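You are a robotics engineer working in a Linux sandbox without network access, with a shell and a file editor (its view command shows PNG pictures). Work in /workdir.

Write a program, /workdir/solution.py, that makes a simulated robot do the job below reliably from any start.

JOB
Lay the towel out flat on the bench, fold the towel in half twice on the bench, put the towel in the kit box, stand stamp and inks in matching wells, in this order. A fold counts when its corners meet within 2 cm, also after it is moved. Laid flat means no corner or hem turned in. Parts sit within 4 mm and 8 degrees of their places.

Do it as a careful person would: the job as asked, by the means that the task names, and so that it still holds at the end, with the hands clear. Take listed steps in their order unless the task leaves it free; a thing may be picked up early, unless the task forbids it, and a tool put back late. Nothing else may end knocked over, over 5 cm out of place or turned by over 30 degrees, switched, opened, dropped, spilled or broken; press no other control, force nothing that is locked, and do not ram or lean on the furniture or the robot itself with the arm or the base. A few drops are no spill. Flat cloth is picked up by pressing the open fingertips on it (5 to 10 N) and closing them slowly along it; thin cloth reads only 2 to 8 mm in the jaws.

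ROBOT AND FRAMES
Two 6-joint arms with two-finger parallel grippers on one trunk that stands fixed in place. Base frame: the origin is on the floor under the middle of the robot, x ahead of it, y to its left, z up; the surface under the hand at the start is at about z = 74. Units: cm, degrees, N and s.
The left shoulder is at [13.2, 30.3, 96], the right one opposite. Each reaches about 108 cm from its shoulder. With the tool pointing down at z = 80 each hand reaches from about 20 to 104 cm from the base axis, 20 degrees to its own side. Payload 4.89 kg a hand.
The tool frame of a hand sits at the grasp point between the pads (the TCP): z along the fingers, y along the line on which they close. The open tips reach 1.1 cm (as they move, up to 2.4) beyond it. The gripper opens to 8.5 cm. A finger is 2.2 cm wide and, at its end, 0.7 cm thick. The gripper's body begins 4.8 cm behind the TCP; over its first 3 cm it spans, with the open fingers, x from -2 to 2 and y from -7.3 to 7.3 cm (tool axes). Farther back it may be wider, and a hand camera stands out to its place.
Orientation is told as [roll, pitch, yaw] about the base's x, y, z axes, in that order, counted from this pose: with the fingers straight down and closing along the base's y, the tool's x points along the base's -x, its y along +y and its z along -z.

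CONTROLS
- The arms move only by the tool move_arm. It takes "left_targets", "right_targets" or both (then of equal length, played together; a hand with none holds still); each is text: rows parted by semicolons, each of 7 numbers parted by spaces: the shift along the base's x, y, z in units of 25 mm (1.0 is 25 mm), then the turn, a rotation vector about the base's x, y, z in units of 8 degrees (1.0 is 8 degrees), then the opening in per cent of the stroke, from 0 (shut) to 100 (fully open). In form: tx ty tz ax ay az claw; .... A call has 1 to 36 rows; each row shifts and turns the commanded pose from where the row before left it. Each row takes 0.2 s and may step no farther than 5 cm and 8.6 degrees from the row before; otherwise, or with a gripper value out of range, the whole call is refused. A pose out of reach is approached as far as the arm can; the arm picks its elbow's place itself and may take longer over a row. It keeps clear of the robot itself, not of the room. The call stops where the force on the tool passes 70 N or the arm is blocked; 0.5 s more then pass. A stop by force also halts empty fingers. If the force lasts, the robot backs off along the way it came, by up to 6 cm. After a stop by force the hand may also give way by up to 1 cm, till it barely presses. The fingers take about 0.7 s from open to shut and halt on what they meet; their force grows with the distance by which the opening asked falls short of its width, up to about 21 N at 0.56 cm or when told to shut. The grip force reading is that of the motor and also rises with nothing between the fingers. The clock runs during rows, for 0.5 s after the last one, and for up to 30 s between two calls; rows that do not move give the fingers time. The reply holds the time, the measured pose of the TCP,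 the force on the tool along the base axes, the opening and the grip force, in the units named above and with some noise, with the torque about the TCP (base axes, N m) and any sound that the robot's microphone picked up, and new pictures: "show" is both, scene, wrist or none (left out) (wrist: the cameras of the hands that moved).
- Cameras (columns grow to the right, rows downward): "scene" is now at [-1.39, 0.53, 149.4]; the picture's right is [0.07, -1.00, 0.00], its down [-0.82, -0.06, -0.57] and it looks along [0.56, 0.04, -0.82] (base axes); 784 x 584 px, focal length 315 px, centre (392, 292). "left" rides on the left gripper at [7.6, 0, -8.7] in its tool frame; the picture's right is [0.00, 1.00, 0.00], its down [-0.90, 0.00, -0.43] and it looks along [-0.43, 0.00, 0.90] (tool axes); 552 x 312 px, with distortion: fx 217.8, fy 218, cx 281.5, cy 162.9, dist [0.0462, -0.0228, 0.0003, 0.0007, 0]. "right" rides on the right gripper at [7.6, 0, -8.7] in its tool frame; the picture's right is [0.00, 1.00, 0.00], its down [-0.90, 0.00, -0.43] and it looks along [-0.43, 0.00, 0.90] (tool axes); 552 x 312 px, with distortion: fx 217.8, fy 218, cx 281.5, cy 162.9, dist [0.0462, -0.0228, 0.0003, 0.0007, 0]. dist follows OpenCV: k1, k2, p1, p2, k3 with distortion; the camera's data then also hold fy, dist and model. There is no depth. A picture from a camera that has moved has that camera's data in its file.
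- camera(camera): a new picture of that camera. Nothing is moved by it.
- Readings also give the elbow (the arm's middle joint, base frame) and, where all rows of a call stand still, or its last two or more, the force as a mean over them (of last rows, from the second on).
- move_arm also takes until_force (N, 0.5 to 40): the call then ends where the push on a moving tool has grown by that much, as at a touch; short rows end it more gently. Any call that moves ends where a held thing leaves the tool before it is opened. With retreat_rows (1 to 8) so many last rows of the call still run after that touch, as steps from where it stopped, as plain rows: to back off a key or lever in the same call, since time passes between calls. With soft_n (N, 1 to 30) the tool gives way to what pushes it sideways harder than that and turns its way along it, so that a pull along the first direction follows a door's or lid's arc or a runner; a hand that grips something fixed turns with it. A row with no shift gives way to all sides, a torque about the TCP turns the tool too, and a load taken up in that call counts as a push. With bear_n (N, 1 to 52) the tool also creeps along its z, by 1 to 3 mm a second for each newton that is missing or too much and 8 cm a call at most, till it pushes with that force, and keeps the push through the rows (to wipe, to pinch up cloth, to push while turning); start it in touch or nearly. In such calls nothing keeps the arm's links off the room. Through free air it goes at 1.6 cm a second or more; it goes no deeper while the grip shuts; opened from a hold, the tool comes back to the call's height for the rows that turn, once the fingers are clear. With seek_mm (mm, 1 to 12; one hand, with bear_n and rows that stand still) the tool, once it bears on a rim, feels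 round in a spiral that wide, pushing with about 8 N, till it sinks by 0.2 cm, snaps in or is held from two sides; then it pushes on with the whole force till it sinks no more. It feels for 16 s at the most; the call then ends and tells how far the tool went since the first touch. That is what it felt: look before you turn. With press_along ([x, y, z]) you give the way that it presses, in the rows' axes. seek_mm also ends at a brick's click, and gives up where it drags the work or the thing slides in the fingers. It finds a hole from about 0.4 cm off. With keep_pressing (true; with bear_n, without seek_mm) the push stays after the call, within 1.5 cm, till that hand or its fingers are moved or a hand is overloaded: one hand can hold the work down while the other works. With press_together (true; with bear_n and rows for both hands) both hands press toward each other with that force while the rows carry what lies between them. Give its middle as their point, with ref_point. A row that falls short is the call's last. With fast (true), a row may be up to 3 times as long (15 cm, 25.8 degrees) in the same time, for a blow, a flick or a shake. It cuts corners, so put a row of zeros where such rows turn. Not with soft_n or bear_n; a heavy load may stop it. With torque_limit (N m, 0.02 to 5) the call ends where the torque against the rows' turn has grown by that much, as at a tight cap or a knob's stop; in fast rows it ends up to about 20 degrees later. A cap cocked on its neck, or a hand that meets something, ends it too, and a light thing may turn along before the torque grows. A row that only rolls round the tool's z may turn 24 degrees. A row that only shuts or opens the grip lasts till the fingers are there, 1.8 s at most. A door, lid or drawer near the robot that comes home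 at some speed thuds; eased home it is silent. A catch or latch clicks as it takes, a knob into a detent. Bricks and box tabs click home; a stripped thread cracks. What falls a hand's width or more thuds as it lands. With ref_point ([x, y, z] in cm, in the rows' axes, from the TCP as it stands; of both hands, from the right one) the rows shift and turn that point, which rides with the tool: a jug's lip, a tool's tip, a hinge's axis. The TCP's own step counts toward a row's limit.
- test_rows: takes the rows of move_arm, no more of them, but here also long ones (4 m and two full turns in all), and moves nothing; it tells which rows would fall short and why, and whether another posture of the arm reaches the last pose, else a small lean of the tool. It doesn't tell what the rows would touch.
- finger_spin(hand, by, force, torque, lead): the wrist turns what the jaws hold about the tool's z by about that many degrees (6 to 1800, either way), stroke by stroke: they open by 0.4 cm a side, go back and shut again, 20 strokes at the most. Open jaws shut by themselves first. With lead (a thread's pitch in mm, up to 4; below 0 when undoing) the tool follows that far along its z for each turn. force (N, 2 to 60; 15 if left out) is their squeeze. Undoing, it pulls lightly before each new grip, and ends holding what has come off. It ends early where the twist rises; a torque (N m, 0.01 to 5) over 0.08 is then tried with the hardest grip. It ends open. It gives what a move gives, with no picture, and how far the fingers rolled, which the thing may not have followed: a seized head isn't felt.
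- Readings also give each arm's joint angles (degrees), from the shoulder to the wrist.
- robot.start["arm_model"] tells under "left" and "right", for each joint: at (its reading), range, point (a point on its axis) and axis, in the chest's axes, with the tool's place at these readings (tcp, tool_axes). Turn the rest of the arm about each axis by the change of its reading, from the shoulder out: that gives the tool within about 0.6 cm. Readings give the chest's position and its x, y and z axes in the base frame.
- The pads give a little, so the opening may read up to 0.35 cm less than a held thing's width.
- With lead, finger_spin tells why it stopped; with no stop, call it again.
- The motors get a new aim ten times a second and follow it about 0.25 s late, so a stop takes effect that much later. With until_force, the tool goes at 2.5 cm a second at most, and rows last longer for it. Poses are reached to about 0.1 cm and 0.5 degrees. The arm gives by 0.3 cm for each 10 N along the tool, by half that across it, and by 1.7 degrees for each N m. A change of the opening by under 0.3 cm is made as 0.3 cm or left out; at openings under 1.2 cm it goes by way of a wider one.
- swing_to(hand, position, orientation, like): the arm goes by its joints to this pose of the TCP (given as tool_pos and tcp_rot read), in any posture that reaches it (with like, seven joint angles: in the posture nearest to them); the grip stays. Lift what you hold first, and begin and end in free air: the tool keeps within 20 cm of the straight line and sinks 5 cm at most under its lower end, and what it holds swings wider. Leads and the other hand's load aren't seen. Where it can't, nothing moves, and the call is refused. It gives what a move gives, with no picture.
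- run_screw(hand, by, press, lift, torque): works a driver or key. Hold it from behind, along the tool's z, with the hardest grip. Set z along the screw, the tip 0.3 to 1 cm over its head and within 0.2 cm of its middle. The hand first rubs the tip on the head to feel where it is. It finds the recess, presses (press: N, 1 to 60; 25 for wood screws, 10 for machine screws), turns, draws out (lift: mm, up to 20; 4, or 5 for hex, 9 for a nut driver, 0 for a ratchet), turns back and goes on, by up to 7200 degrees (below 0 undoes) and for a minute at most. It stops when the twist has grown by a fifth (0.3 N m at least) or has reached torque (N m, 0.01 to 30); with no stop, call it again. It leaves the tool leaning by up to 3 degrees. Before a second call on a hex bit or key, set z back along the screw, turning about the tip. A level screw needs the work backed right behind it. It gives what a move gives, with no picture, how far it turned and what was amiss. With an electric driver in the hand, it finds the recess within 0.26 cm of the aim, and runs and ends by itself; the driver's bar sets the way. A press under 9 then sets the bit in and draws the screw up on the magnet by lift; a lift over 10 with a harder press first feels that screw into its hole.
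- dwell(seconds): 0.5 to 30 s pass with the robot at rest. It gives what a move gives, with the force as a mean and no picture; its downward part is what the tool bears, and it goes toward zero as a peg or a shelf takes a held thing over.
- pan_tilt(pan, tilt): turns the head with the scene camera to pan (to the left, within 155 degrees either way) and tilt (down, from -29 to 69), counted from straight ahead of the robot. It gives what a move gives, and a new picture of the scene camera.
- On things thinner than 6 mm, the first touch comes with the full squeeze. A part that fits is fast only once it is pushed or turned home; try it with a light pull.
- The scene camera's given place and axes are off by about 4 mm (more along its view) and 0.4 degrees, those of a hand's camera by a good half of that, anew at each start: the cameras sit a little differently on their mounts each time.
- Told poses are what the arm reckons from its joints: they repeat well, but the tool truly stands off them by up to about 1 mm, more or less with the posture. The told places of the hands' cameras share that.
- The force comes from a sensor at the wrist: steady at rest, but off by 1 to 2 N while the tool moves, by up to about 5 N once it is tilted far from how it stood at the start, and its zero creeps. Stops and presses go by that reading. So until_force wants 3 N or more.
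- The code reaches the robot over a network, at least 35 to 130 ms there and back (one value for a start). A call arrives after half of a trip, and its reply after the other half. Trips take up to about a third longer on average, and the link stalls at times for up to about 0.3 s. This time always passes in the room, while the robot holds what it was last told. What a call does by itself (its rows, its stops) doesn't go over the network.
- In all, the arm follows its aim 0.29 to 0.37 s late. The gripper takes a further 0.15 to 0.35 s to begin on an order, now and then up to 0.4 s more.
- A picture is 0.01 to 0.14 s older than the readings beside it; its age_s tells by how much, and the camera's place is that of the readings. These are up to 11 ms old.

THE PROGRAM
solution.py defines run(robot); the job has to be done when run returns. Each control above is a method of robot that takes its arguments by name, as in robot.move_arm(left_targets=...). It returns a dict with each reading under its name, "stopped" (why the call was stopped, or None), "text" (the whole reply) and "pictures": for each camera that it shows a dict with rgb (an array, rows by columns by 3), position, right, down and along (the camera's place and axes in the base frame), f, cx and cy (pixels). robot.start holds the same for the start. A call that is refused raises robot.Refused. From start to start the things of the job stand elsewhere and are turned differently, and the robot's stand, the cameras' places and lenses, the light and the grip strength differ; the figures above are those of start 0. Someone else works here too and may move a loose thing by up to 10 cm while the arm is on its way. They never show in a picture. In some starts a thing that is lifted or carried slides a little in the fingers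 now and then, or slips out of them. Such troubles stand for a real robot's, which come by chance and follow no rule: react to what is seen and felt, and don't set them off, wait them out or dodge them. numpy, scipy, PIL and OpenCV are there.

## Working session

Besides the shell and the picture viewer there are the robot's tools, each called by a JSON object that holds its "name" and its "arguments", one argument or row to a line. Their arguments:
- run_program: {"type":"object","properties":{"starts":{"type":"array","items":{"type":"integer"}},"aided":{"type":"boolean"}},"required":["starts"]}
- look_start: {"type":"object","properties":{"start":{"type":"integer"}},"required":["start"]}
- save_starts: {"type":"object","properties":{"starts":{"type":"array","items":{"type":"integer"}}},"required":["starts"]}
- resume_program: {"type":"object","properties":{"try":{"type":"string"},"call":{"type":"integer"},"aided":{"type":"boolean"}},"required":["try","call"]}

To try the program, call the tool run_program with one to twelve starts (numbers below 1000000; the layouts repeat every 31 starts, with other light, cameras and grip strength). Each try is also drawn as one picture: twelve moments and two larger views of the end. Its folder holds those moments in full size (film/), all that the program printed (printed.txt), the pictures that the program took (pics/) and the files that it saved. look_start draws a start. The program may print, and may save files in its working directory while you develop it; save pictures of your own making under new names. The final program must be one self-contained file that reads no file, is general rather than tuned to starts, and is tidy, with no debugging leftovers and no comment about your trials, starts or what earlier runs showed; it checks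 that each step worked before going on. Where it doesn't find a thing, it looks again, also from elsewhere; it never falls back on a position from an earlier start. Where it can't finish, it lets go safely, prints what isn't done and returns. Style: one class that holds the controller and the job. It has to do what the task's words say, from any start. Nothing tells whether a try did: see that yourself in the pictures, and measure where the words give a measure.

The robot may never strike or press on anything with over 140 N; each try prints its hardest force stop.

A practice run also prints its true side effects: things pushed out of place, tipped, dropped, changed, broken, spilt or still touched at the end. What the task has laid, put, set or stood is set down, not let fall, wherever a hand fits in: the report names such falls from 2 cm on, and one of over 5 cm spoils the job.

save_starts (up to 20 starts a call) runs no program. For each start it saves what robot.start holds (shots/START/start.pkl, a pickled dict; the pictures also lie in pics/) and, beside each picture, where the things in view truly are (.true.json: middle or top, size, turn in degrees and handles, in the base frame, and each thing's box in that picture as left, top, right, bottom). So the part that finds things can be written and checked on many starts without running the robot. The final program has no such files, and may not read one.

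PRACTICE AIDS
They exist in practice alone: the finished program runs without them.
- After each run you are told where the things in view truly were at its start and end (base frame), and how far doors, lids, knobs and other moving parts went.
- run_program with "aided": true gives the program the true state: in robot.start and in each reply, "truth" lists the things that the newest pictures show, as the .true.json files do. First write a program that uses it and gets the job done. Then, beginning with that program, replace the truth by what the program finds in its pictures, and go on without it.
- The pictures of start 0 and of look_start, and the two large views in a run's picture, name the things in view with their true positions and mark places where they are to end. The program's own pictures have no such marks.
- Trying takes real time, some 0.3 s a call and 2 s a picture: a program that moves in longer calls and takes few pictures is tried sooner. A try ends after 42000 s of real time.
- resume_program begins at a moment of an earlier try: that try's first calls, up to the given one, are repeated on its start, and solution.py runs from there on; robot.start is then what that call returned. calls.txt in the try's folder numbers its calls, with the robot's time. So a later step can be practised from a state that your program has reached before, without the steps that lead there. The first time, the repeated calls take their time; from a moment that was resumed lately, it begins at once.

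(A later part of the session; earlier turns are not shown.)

```bash
cd /workdir; cat > dev/f4.py <<'E'
# fold 1: bottom corner at the mid-air look, from the hand's place at the pinch (ahead, outward) and from the hand in mid-air
import sys,glob,re; sys.path.insert(0,'dev'); from t5 import *
for run in sorted(glob.glob('runs/'+sys.argv[1]+'*'),key=lambda r:int(r.split('start')[1])):
    R={r[0]:r for r in recs(run)}; L=open(run+'/log.txt').read().split('\n'); K=lambda n:np.array(R[n][3]['towel']['own_corners'])
    ang=np.radians(float([l for l in L if '@site' in l][0].split()[-1])); A=np.array([[np.cos(ang),np.sin(ang),0],[-np.sin(ang),np.cos(ang),0],[0,0,1]])
    P=lambda m,h:np.array(re.search(' '+h+r'\[([^\]]*)\]',m).group(1).split(','),float)
    for i,l in enumerate(L):
        if not l.startswith('>> GAP f1.hold'): continue
        n=int(l.split()[3]); mv=[m for m in L[:i] if 'lengthwise/carry' in m]
        if not mv or int(mv[-1].split()[0])<n-5: continue
        n0,n1=int(mv[-3].split()[0]),int(mv[-2].split()[0]); ne=[int(m.split()[3]) for m in L[i+1:i+30] if re.match('>> GAP f1.(rel|br)',m)][-1]
        nf=int([m for m in L[:i] if '>> FLAT' in m][-1].split()[2])
        for h,s in(('l',1),('r',-1)):
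            c=int([x for m in L[:i] if m.startswith('>> pinch') for x in re.findall(' '+h+r' w ([\d.]+) c(\d) ',m)][-1][1])
            f=lambda k,p:'%5.1f,%4.1f'%tuple((A@(k-p[:3])*[1,s,1])[:2])
            print('%3s'%run[14:],h,c,'flatT',f(K(nf)[c],P(mv[-3],h)),'flatB',f(K(nf)[3-c],P(mv[-3],h)),'| midB',f(K(n1)[3-c],P(mv[-2],h)),'| endT',f(K(ne)[c],P(mv[-1],h)),'yaw',P(mv[-3],h)[3],P(mv[-1],h)[3:],[m for m in L[:i] if 'span' in m][-1][3:])
E
python3 dev/f4.py 040
```

```text
  0 l 2 flatT  -4.1, 1.5 flatB  29.7, 2.9 | midB  16.3, 1.4 | endT   4.0, 0.1 yaw -130.1 [-49.4 -18.2 -25.4] span 42.7
  0 r 3 flatT  -4.5, 2.3 flatB  30.1, 2.5 | midB  16.7, 2.6 | endT   2.1, 2.2 yaw 134.1 [ 46.2 -17.9  26.4] span 42.7
  1 l 0 flatT  -3.8, 1.9 flatB  29.7, 1.8 | midB  17.8,-2.2 | endT   1.9,-0.1 yaw -133.8 [-44.4 -24.4 -24.8] span 45.5
  1 r 1 flatT  -4.1, 1.8 flatB  29.2, 2.9 | midB  16.7, 2.5 | endT   0.3,-0.0 yaw 117.9 [ 65.  -31.8  14.8] span 45.5
  3 l 1 flatT  -4.2, 1.6 flatB  29.8, 3.9 | midB  15.8, 2.1 | endT   2.1, 1.1 yaw -126.1 [-53.7 -27.1 -21.5] span 42.5
  3 r 0 flatT  -4.4, 2.5 flatB  29.6, 2.0 | midB  15.1, 2.4 | endT   2.2, 1.7 yaw 133.1 [ 47.3 -26.4  23.2] span 42.5
  7 l 2 flatT  -4.0, 1.8 flatB  29.6, 0.4 | midB  14.6, 1.2 | endT   4.6, 0.6 yaw -135.6 [-46.7 -26.4 -22.6] span 42.5
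  7 r 3 flatT  -4.3, 2.1 flatB  29.5, 4.8 | midB  15.3, 3.2 | endT   2.8, 1.3 yaw 131.1 [ 46.7 -24.   25.3] span 42.5
 12 l 2 flatT  -4.3, 1.8 flatB  29.5, 2.1 | midB  17.0,-3.0 | endT   4.1,-0.7 yaw -125.7 [-55.1 -29.2 -19.6] span 45.0
 12 r 3 flatT  -4.2, 1.5 flatB  29.3, 4.0 | midB  15.1, 4.3 | endT   2.2, 1.8 yaw 114.5 [ 64.3 -26.2  19.4] span 45.0
 16 l 0 flatT  -4.3, 1.6 flatB  29.7, 2.0 | midB  15.8, 2.9 | endT  -3.9, 2.4 yaw -122.7 [-56.6 -11.4 -22.4] span 42.0
 16 r 1 flatT  -4.0, 2.3 flatB  29.2, 3.4 | midB  16.2, 1.1 | endT  -2.3, 1.9 yaw 121.4 [59.3 -7.6 25. ] span 42.0
 22 l 3 flatT  -4.7, 2.8 flatB  29.7, 3.6 | midB  16.1, 3.3 | endT  -3.6, 1.8 yaw -134.2 [-45.6  -3.7 -29.6] span 42.2
 22 r 2 flatT  -4.8, 2.0 flatB  28.9, 1.9 | midB  16.8, 1.0 | endT  -1.9, 2.5 yaw 127.4 [53.  -5.  26.8] span 42.2
 26 l 1 flatT  -4.1, 1.6 flatB  28.7, 5.1 | midB  14.7, 3.7 | endT   1.8, 1.5 yaw 21.4 [133.6 -14.  -25.6] span 43.6
 26 r 0 flatT  -4.2, 2.8 flatB  29.7,-0.3 | midB  16.4,-0.7 | endT   2.1, 1.2 yaw 122.1 [ 33.  -19.9  28.9] span 43.6
```

```bash
cd /workdir; rm -f tmp/a.png; python3 dev/rz.py 'f1.(pin|hold|br)' 11 040_start0 040_start7 040_start12 040_start1
```

```text
(no output)
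```

View /workdir/tmp/a.png

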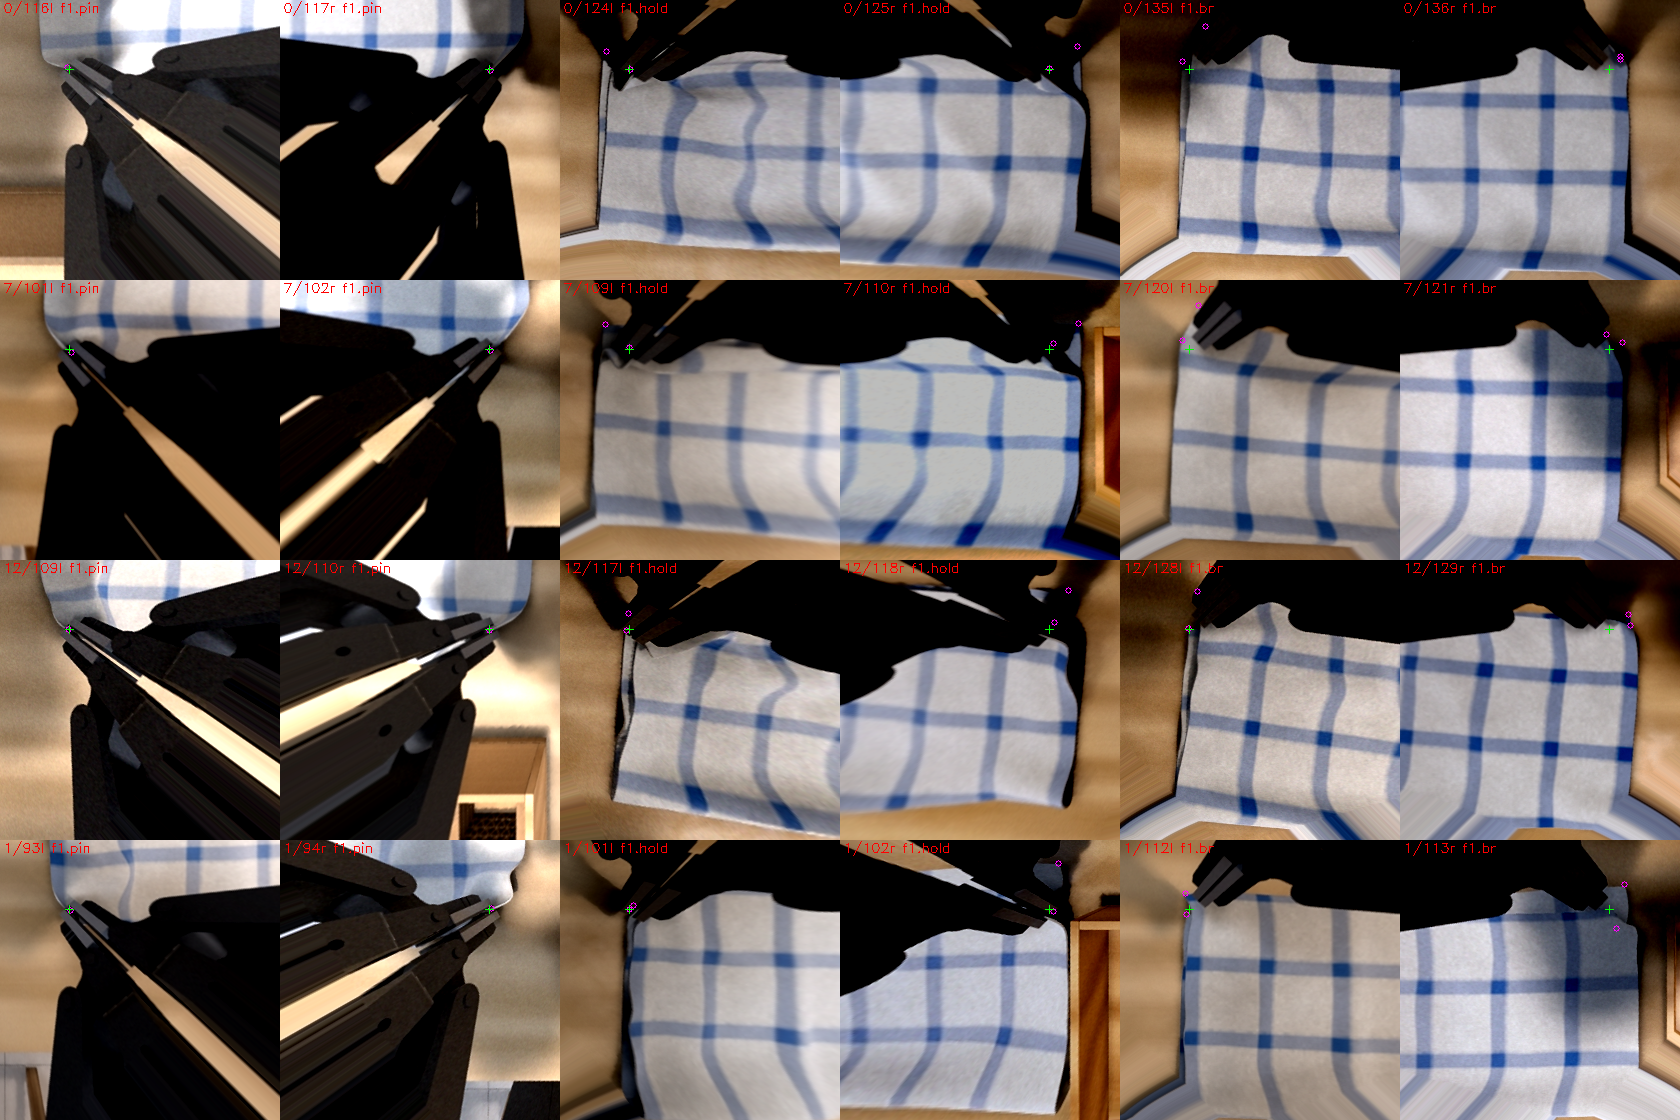

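```bash
cd /workdir; rm -f tmp/a.png; python3 dev/seq.py 042_start0 042_start3 042_start4 042_start9 042_start26; python3 -c "
import cv2; print(cv2.imread('/workdir/tmp/a.png').shape)"
```

```text
(1332, 1750, 3)
```

View /workdir/tmp/a.png

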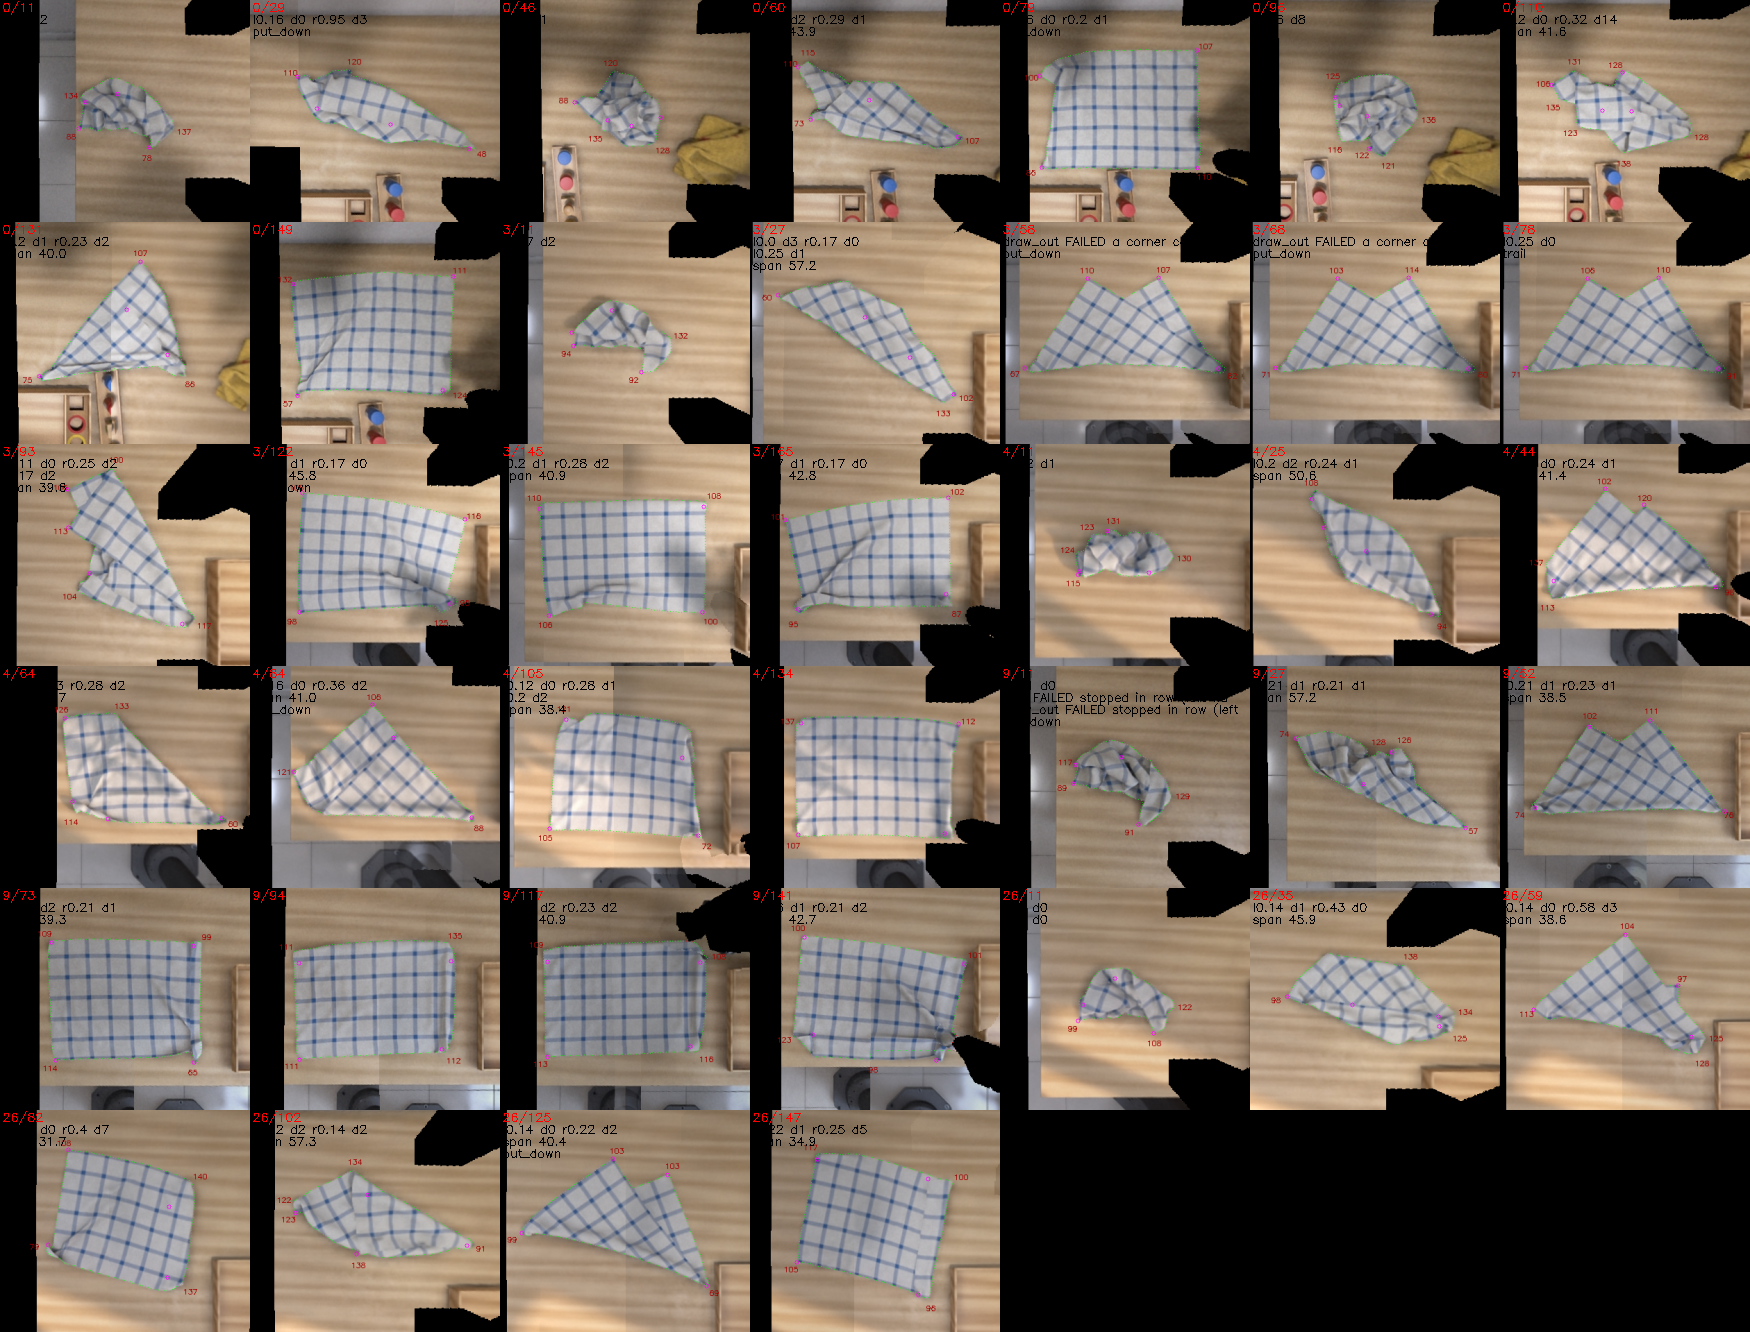

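```bash
cd /workdir; cat > dev/slip.py <<'E'
# slips by jaw width: slip.py RUNPREFIX...
import sys,glob,re,numpy as np
rows=[]
for pre in sys.argv[1:]:
  for run in sorted(glob.glob('runs/'+pre+'*')):
    cur={}
    for l in open(run+'/log.txt'):
        if l.startswith('>> pinch'):
            for h,w,c,v in re.findall(r' ([lr]) w ([\d.]+) c(\d) \[([^\]]*)\]',l):
                cur[h]=[float(w),int(c)%2,np.linalg.norm(np.array(v.split(),float)),0,0,'',run[5:]]; rows.append(cur[h])
        elif re.match(r'\d+ t\d+ r\d+ \S*(carry|tauten) ',l):
            for h,w in re.findall(r' ([lr])\[[^\]]*\] F\[[^\]]*\] w([\d.]+)',l):
                if h in cur:
                    cur[h][3]=1
                    if float(w)<0.06: cur[h][4]=1; cur[h][5]=l.split()[3].split('/')[-2][:4]+l.split('/')[2][:4]+l.split()[0]; del cur[h]
X=[r for r in rows if r[3]]
for odd in(0,1):
    print(['even','odd'][odd],[(w,sum(r[4] for r in X if r[1]==odd and abs(r[0]-w)<.004),sum(1 for r in X if r[1]==odd and abs(r[0]-w)<.004)) for w in np.round(np.arange(.14,.22,.01),2).tolist()],sum(r[4] for r in X if r[1]==odd and r[0]>.215),sum(1 for r in X if r[1]==odd and r[0]>.215))
print([(r[6],r[0],r[1],r[5]) for r in X if r[4]])
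E
python3 dev/slip.py 039 040 041 042; sed -n '/^58 /,/^70 /p' runs/042_start3/log.txt | cut -c1-170
```

```text
58 t121 r438 lay_flat/find_towel/look_at left 
>> SEEN 58 area 56 true 0.56 [24.1 53.3 25.1 25.9] [0.2 0.2 1.3 0.2] 4.3 Z [2.  0.  1.  0.3] [45.7 31.5 46.5 31.3]
59 t126 r442 take/close_up/travel  l[57.6,60.2,84.7,47.6,-0.2,-0.1] F[-0.2,-0.2,-0.6] w8.51 
60 t126 r442 draw_out/take/close_up left 
>> draw_out FAILED at 60 a corner could not be pinched
61 t128 r444 lay_flat/put_down/set_jaws  l[57.6,60.2,84.8,47.5,-0.2,-0.1] F[0.1,-0.5,-0.2] w2.97 r[53.6,1.4,87.0,149.7,0.0,0.2] F[0.4,0.0,-0.1] w3.0 
62 t129 r445 lay_flat/put_down  l[57.6,60.2,84.8,47.5,-0.2,-0.1] F[-0.4,-0.5,-0.3] w2.97 r[53.6,1.4,87.0,149.7,-0.3,-0.4] F[0.1,-0.3,-0.3] w3.0 
63 t131 r446 put_down/shake_off/set_jaws  l[57.6,60.2,84.7,47.5,0.1,0.1] F[-0.1,-0.5,-0.6] w8.51 r[53.6,1.4,87.0,149.7,0.2,-0.2] F[0.3,-0.2,0.1] w8.51 
64 t132 r447 put_down/shake_off/lift  l[57.6,60.2,89.8,47.5,0.1,0.1] F[0.0,-0.6,-0.6] w8.51 r[53.6,1.4,92.0,149.7,0.2,-0.2] F[-0.6,-0.6,-0.3] w8.51 
   TOWEL  [[54.7,2.9,76.1],[80.6,40.5,74.1],[54.8,58.6,75.1],[80.9,20.1,74.4]] 0.56 76.1
>> put_down done 64
65 t137 r450 find_towel/look_at/travel  l[64.9,38.1,114.4,-90.0,0.1,0.3] F[0.3,-0.8,-0.2] w8.51 
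66 t137 r451 lay_flat/find_towel/look_at left 
67 t139 r452 find_towel/look_at/travel  l[57.4,47.9,114.4,-89.9,-0.2,-0.1] F[-0.2,-0.7,-0.7] w8.51 
68 t139 r453 lay_flat/find_towel/look_at left 
>> SEEN 68 area 56 true 0.56 [24.  52.9 24.7 26.2] [0.  0.  1.2 0.1] 4.2 Z [2.  0.  1.  0.3] [45.7 31.5 46.5 31.3]
69 t145 r457 take/close_up/travel  l[57.2,60.2,84.7,52.4,0.0,0.0] F[0.0,-0.4,-0.7] w8.51 
70 t145 r458 draw_out/take/close_up left Traceback (most recent call last):
  File "/workdir/dev/slip.py", line 15, in <module>
    if float(w)<0.06: cur[h][4]=1; cur[h][5]=l.split()[3].split('/')[-2][:4]+l.split('/')[2][:4]+l.split()[0]; del cur[h]
                                                                             ~~~~~~~~~~~~^^^
IndexError: list index out of range
```

```bash
cd /workdir; sed -i "s/l.split('\/')\[2\]\[:4\]/l.split()[3].split('\/')[-1][:4]/" dev/slip.py; python3 dev/slip.py 039 040 041 042; cat > tmp/d.py <<'E'
import sys; sys.path.insert(0,'dev')
from off import *
j,p=replay('042_start3',56); j,q=replay('042_start3',58,j); sh=j.silhouette([p,q],j.towel_near,55,.15)
T=[t for t in j.tips_of(sh) if t.angle<147]
for t in T: print(t.point,round(j.heading(t.out)),round(t.angle),round(t.blunt,2),j.elbow_room(t.point),[len(list(j.grips_on(h,t,2.6))) for h in HANDS],[len(list(j.grips_on(h,t,3.4))) for h in HANDS])
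for a,b in permutations(T,2):
    if j.gap(a.point,b.point)>30 and a.point[1]>b.point[1]: print(a.point,b.point,round(j.gap(a.point,b.point)),round(j.doubt(sh,a,b),1),bool(j.plan_pair({'left':a,'right':b},NEAR)))
j,p=replay('042_start3',60,j); s2=j.silhouette([p],[54,59],13,.07); print([(t.point,round(j.heading(t.out)),t.angle,len(list(j.grips_on('left',t,3.4)))) for t in j.tips_of(s2)])
E
python3 tmp/d.py
```

```text
even [(0.14, 2, 8), (0.15, 0, 8), (0.16, 6, 62), (0.17, 2, 27), (0.18, 0, 0), (0.19, 1, 23), (0.2, 0, 39), (0.21, 1, 36)] 1 149
odd [(0.14, 0, 4), (0.15, 0, 1), (0.16, 0, 18), (0.17, 0, 11), (0.18, 0, 0), (0.19, 0, 14), (0.2, 0, 15), (0.21, 0, 17)] 0 142
[('040_start0', 0.32, 0, 'spretaut47'), ('040_start16', 0.19, 0, 'sprecarr72'), ('040_start26', 0.14, 0, 'sprecarr95'), ('040_start3', 0.17, 0, 'sprecarr34'), ('040_start4', 0.16, 0, 'sprecarr170'), ('041_start12', 0.16, 0, 'sprecarr154'), ('041_start7', 0.16, 0, 'sprecarr180'), ('042_start0', 0.16, 0, 'sprecarr38'), ('042_start0', 0.16, 0, 'sprecarr88'), ('042_start26', 0.14, 0, 'sprecarr137'), ('042_start3', 0.17, 0, 'sprecarr134'), ('042_start4', 0.16, 0, 'sprecarr96'), ('042_start9', 0.21, 0, 'traicarr19')]
[54.  1.] -114 82 0.0 1.0181841947407548 [2, 0] [2, 0]
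[80.6 19.6] -15 107 0.09 20.99396362571295 [70, 27] [70, 27]
[80.3 40.2] 13 110 0.19 19.768391061597814 [70, 0] [70, 0]
[54.4 58. ] 107 67 0.0 1.9904029233780818 [20, 0] [20, 0]
[80.6 19.6] [54.  1.] 32 3.2 False
[80.3 40.2] [54.  1.] 47 0.4 False
[54.4 58. ] [54.  1.] 57 3.7 False
[54.4 58. ] [80.6 19.6] 46 1.6 False
[54.4 58. ] [80.3 40.2] 31 2.7 False
[(array([54.9, 58.7]), 100, np.float64(53.185741915694464), 0)]
```

```bash
cd /workdir; cat dev/ed.py; cat > tmp/e.py <<'E'
import sys; sys.path.insert(0,'dev'); from ed import *
sub('00_head.py','''FOLD_RISE = {FAR: ((0.14, 7.5), (0.33, 13.0), (0.48, 14.8), (0.66, 14.0)),      # share of the way, height
             NEAR: ((0.42, 9.0), (0.36, 15.5), (0.48, 14.8), (0.66, 14.0))}
FOLD_FALL = ((0.81, 11.2), (0.93, 6.8), (0.97, 1.6), (1.0, 1.2))''','''FOLD_RISE = {FAR: ((0.14, 7.5), (0.33, 13.0), (0.45, 13.8)),    # share of the way, and height
             NEAR: ((0.38, 9.0), (0.26, 15.5), (0.40, 14.5))}
FOLD_TOP = ((0.56, 12.5),)
FOLD_FALL = ((0.78, 9.3), (0.93, 4.8), (0.98, 1.8), (1.0, 1.2))
FOLD_SLANT = 52.0               # between a laid corner and the way of the fold
INSET = 2.15                    # of a pinch from both edges at a corner''')
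method('50_towel_hold.py','same_tip','''    def same_tip(self, shape, tip, within=4.0):
        """A tip seen before, moved to where a closer view shows it."""
        tips = [other for other in (self.tips_of(shape) if shape else [])
                if self.gap(other.point, tip.point) < within and other.out @ tip.out > 0.2]
        if not tips:
            raise RuntimeError("the towel is not where it was")
        same = min(tips, key=lambda other: other.blunt + self.gap(other.point, tip.point) / 3)
        return self.changed(tip, point=same.point, out=tip.out if same.out @ tip.out > 0.85 else same.out)
''')
sub('50_towel_hold.py','''        return self.plan_grips({hand: SimpleNamespace(**{**vars(tip), "hem": hem})
                                for hand, tip in tips.items()})''','''        return self.plan_grips({hand: self.changed(tip, hem=hem) for hand, tip in tips.items()})''')
sub('40_towel_see.py','SimpleNamespace(**{**vars(picture), "rgb": layers})','self.changed(picture, rgb=layers)')
sub('00_head.py','''    @staticmethod
    def unit(''','''    @staticmethod
    def changed(record, **fields):
        return SimpleNamespace(**{**vars(record), **fields})

    @staticmethod
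    def unit(''')
sub('50_towel_hold.py','''            place = next((place for place in places if self.elbow_room(place) > 4), places[-1])
            out = -self.toward(self.site.angle - SIDE[hand] * grip.slant)
''','''            out = -self.toward(self.site.angle - SIDE[hand] * grip.slant)
            place = next((place for place in places if self.elbow_room(place + 3 * out) > 2.6), places[-1])
''')
method('60_fold.py','fold_lengthwise','''    def fold_lengthwise(self, shape):
        """Bring one long hem over onto the other, taut.  Gives the side on which both then lie."""
        corners, side = self.corners_of(shape), self.held_side(shape)
        grips, goals = self.plan_pair(corners[side], -side), corners[-side]
        if grips is None:
            raise RuntimeError("the towel's corners are out of reach")
        grips = self.take(grips)
        self.carry({hand: [self.shifted(self.pose(hand), 2 * goal.ahead, BENCH_Z + 5.5)]
                    for hand, goal in goals.items()}, step=2.0)
        span = self.tauten(TOWEL_LONG + 0.5, dict.fromkeys(HANDS, 0.5))
        askew = SIDE[min(HANDS, key=self.width)] * max(span - TOWEL_LONG + 2 * INSET, 0) / 2

        def follow(profile):
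            left = self.unit(goals["left"].point - goals["right"].point)
            ahead, paths = side * self.leftward(left), {}
            for hand, grip in grips.items():
                place = ((goals["left"].point + goals["right"].point) / 2 - INSET * ahead
                         + (askew + SIDE[hand] * span / 2) * left)
                out = self.toward(self.heading(ahead) - side * SIDE[hand] * FOLD_SLANT)
                yaw = grip.last_yaw + self.wrap(self.heading(out) + 90 - grip.last_yaw, 180)
                last = self.laying_pose(hand, place, BENCH_Z + 1.2, yaw, out)
                paths[hand] = [self.at(place - (1 - share) * (TOWEL_SHORT - 2 * INSET) * ahead, BENCH_Z + height,
                                       np.interp(share, [0.1, 0.55], [grip.pose[3], yaw]),
                                       min(1.3 * share, 1) * last[4:6]) for share, height in profile]
            self.carry(paths, step=2.0)

        for goal in goals.values():
            goal.point = goal.point - FOLD_DRAG[side] * self.site.ahead
        for profile in (FOLD_RISE[side] + FOLD_TOP, FOLD_TOP):
            follow(profile)
            for hand, goal in goals.items():
                seen = self.same_tip(self.silhouette([self.picture(hand)], goal.point, 11, 0.07), goal, 7.0)
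                goal.point = seen.point + 0.5 * goal.size * goal.out
        follow(FOLD_FALL)
        self.release_corners(grips["left"].tip.hem)
        self.towel_near = np.mean([goal.point - PAD_SHORT / 2 * goal.ahead for goal in goals.values()], axis=0)
        self.lay_out(goals.values(), 2)
        return -side
''')
sub('60_fold.py','goal = middle + (bite - 0.4) * out','goal = middle + bite * out')
sub('60_fold.py','self.take_edge(plan.grip, 0.3)','self.take_edge(plan.grip, 0.5)')
E
python3 tmp/e.py; cat >> dev/x.py <<'E'
_fl=Dev.fold_lengthwise
def _iron(j,shape):
    hems=_fl(j,shape); K=np.array(j.truth['towel']['own_corners']); P={}
    for h in HANDS:
        k=max(K,key=lambda k:k[2]-(j.gap(k,j.pose(h))>8)*9); out=j.unit(hems*j.site.ahead+SIDE[h]*j.site.left); P[h]=[k[:2]-.4*out,k[:2]-.3*out]
    st=j.cheapest({h:list(j.pressings(h,P[h])) for h in HANDS},0.)
    if st:
        j.hover(st,2.5); j.play({h:[j.pose(h)] for h in HANDS},[30],bear_n=15,press_along=[0,0,-1]); j.lift(HANDS,6); j.picture('left'); gaps(j,'f1.br')
    j.keep('strip%d'%j.n,0); j.scan(j.find_towel())
    return hems
Dev.fold_lengthwise=_iron
E
dev/build.sh dev/harness.py dev/gaps.py dev/x.py; sed -i 's/j.W=.4; h=/j.W=.6; h=/' tmp/fake.py; python3 tmp/fake.py 0 1 4 16 17 22 26 29
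```

```text
def sub(f,a,b):
    f='/workdir/src/'+f if '/' not in f else f
    s=open(f).read(); assert s.count(a)==1,(f,a,s.count(a)); open(f,'w').write(s.replace(a,b))
def method(f,name,new):
    import re
    f='/workdir/src/'+f; s=open(f).read()
    m=re.search(r'(    @staticmethod\n)?    def '+name+r'\(.*?\n(?=\n    (def |@|# ---)|\n*\Z)',s,re.S); assert m,name
    rest=s[m.end():]
    open(f,'w').write(s[:m.start()]+(new.strip('\n')+'\n'+rest if new else rest[1:]))
0 [82.  5.] 0.0 766 3.5 [[-1, 24, 7, -10.6], (120, 86), (-142, 82), (104, 46), (-126, 39), [1, 1, 0, 15.0], 'hangs over', (-123, 85), (142, 82), (-123, 86), (141, 82), [-1, 21, 21, -15.0], 'hangs over'] True
1 [66. 20.] 0.0 797 8.3 [[-1, 24, 0, -10.6], (120, 86), (-129, 73), (120, 86), (-141, 82), [1, 21, 21, 15.0], 'hangs over', (-120, 86), (129, 73), (-120, 86), (129, 73), [-1, 21, 17, -15.0], 'hangs over'] True
4 [70. 34.] 0.0 765 3.8 [[-1, 24, 0, -10.6], (-207, -180), (-115, 64), (-186, -168), (-139, 57), [1, 16, 9, 15.0], 'hangs over', (-122, 86), (115, 64), (-121, 86), (115, 64), [-1, 21, 12, -15.0], 'hangs over'] TrueTraceback (most recent call last):
  File "/workdir/tmp/fake.py", line 44, in <module>
    j.W=.6; h=j.fold_crosswise(hems,2); j.shape=shp(j,j.towel_near,j.site.left,23.6,17.2)
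              ~~~~~~~~~~~~~~~~^^^^^^^^
  File "/workdir/dev/core.py", line 1605, in fold_crosswise
    raise RuntimeError("the end of the folded towel could not be pinched")
RuntimeError: the end of the folded towel could not be pinched
```

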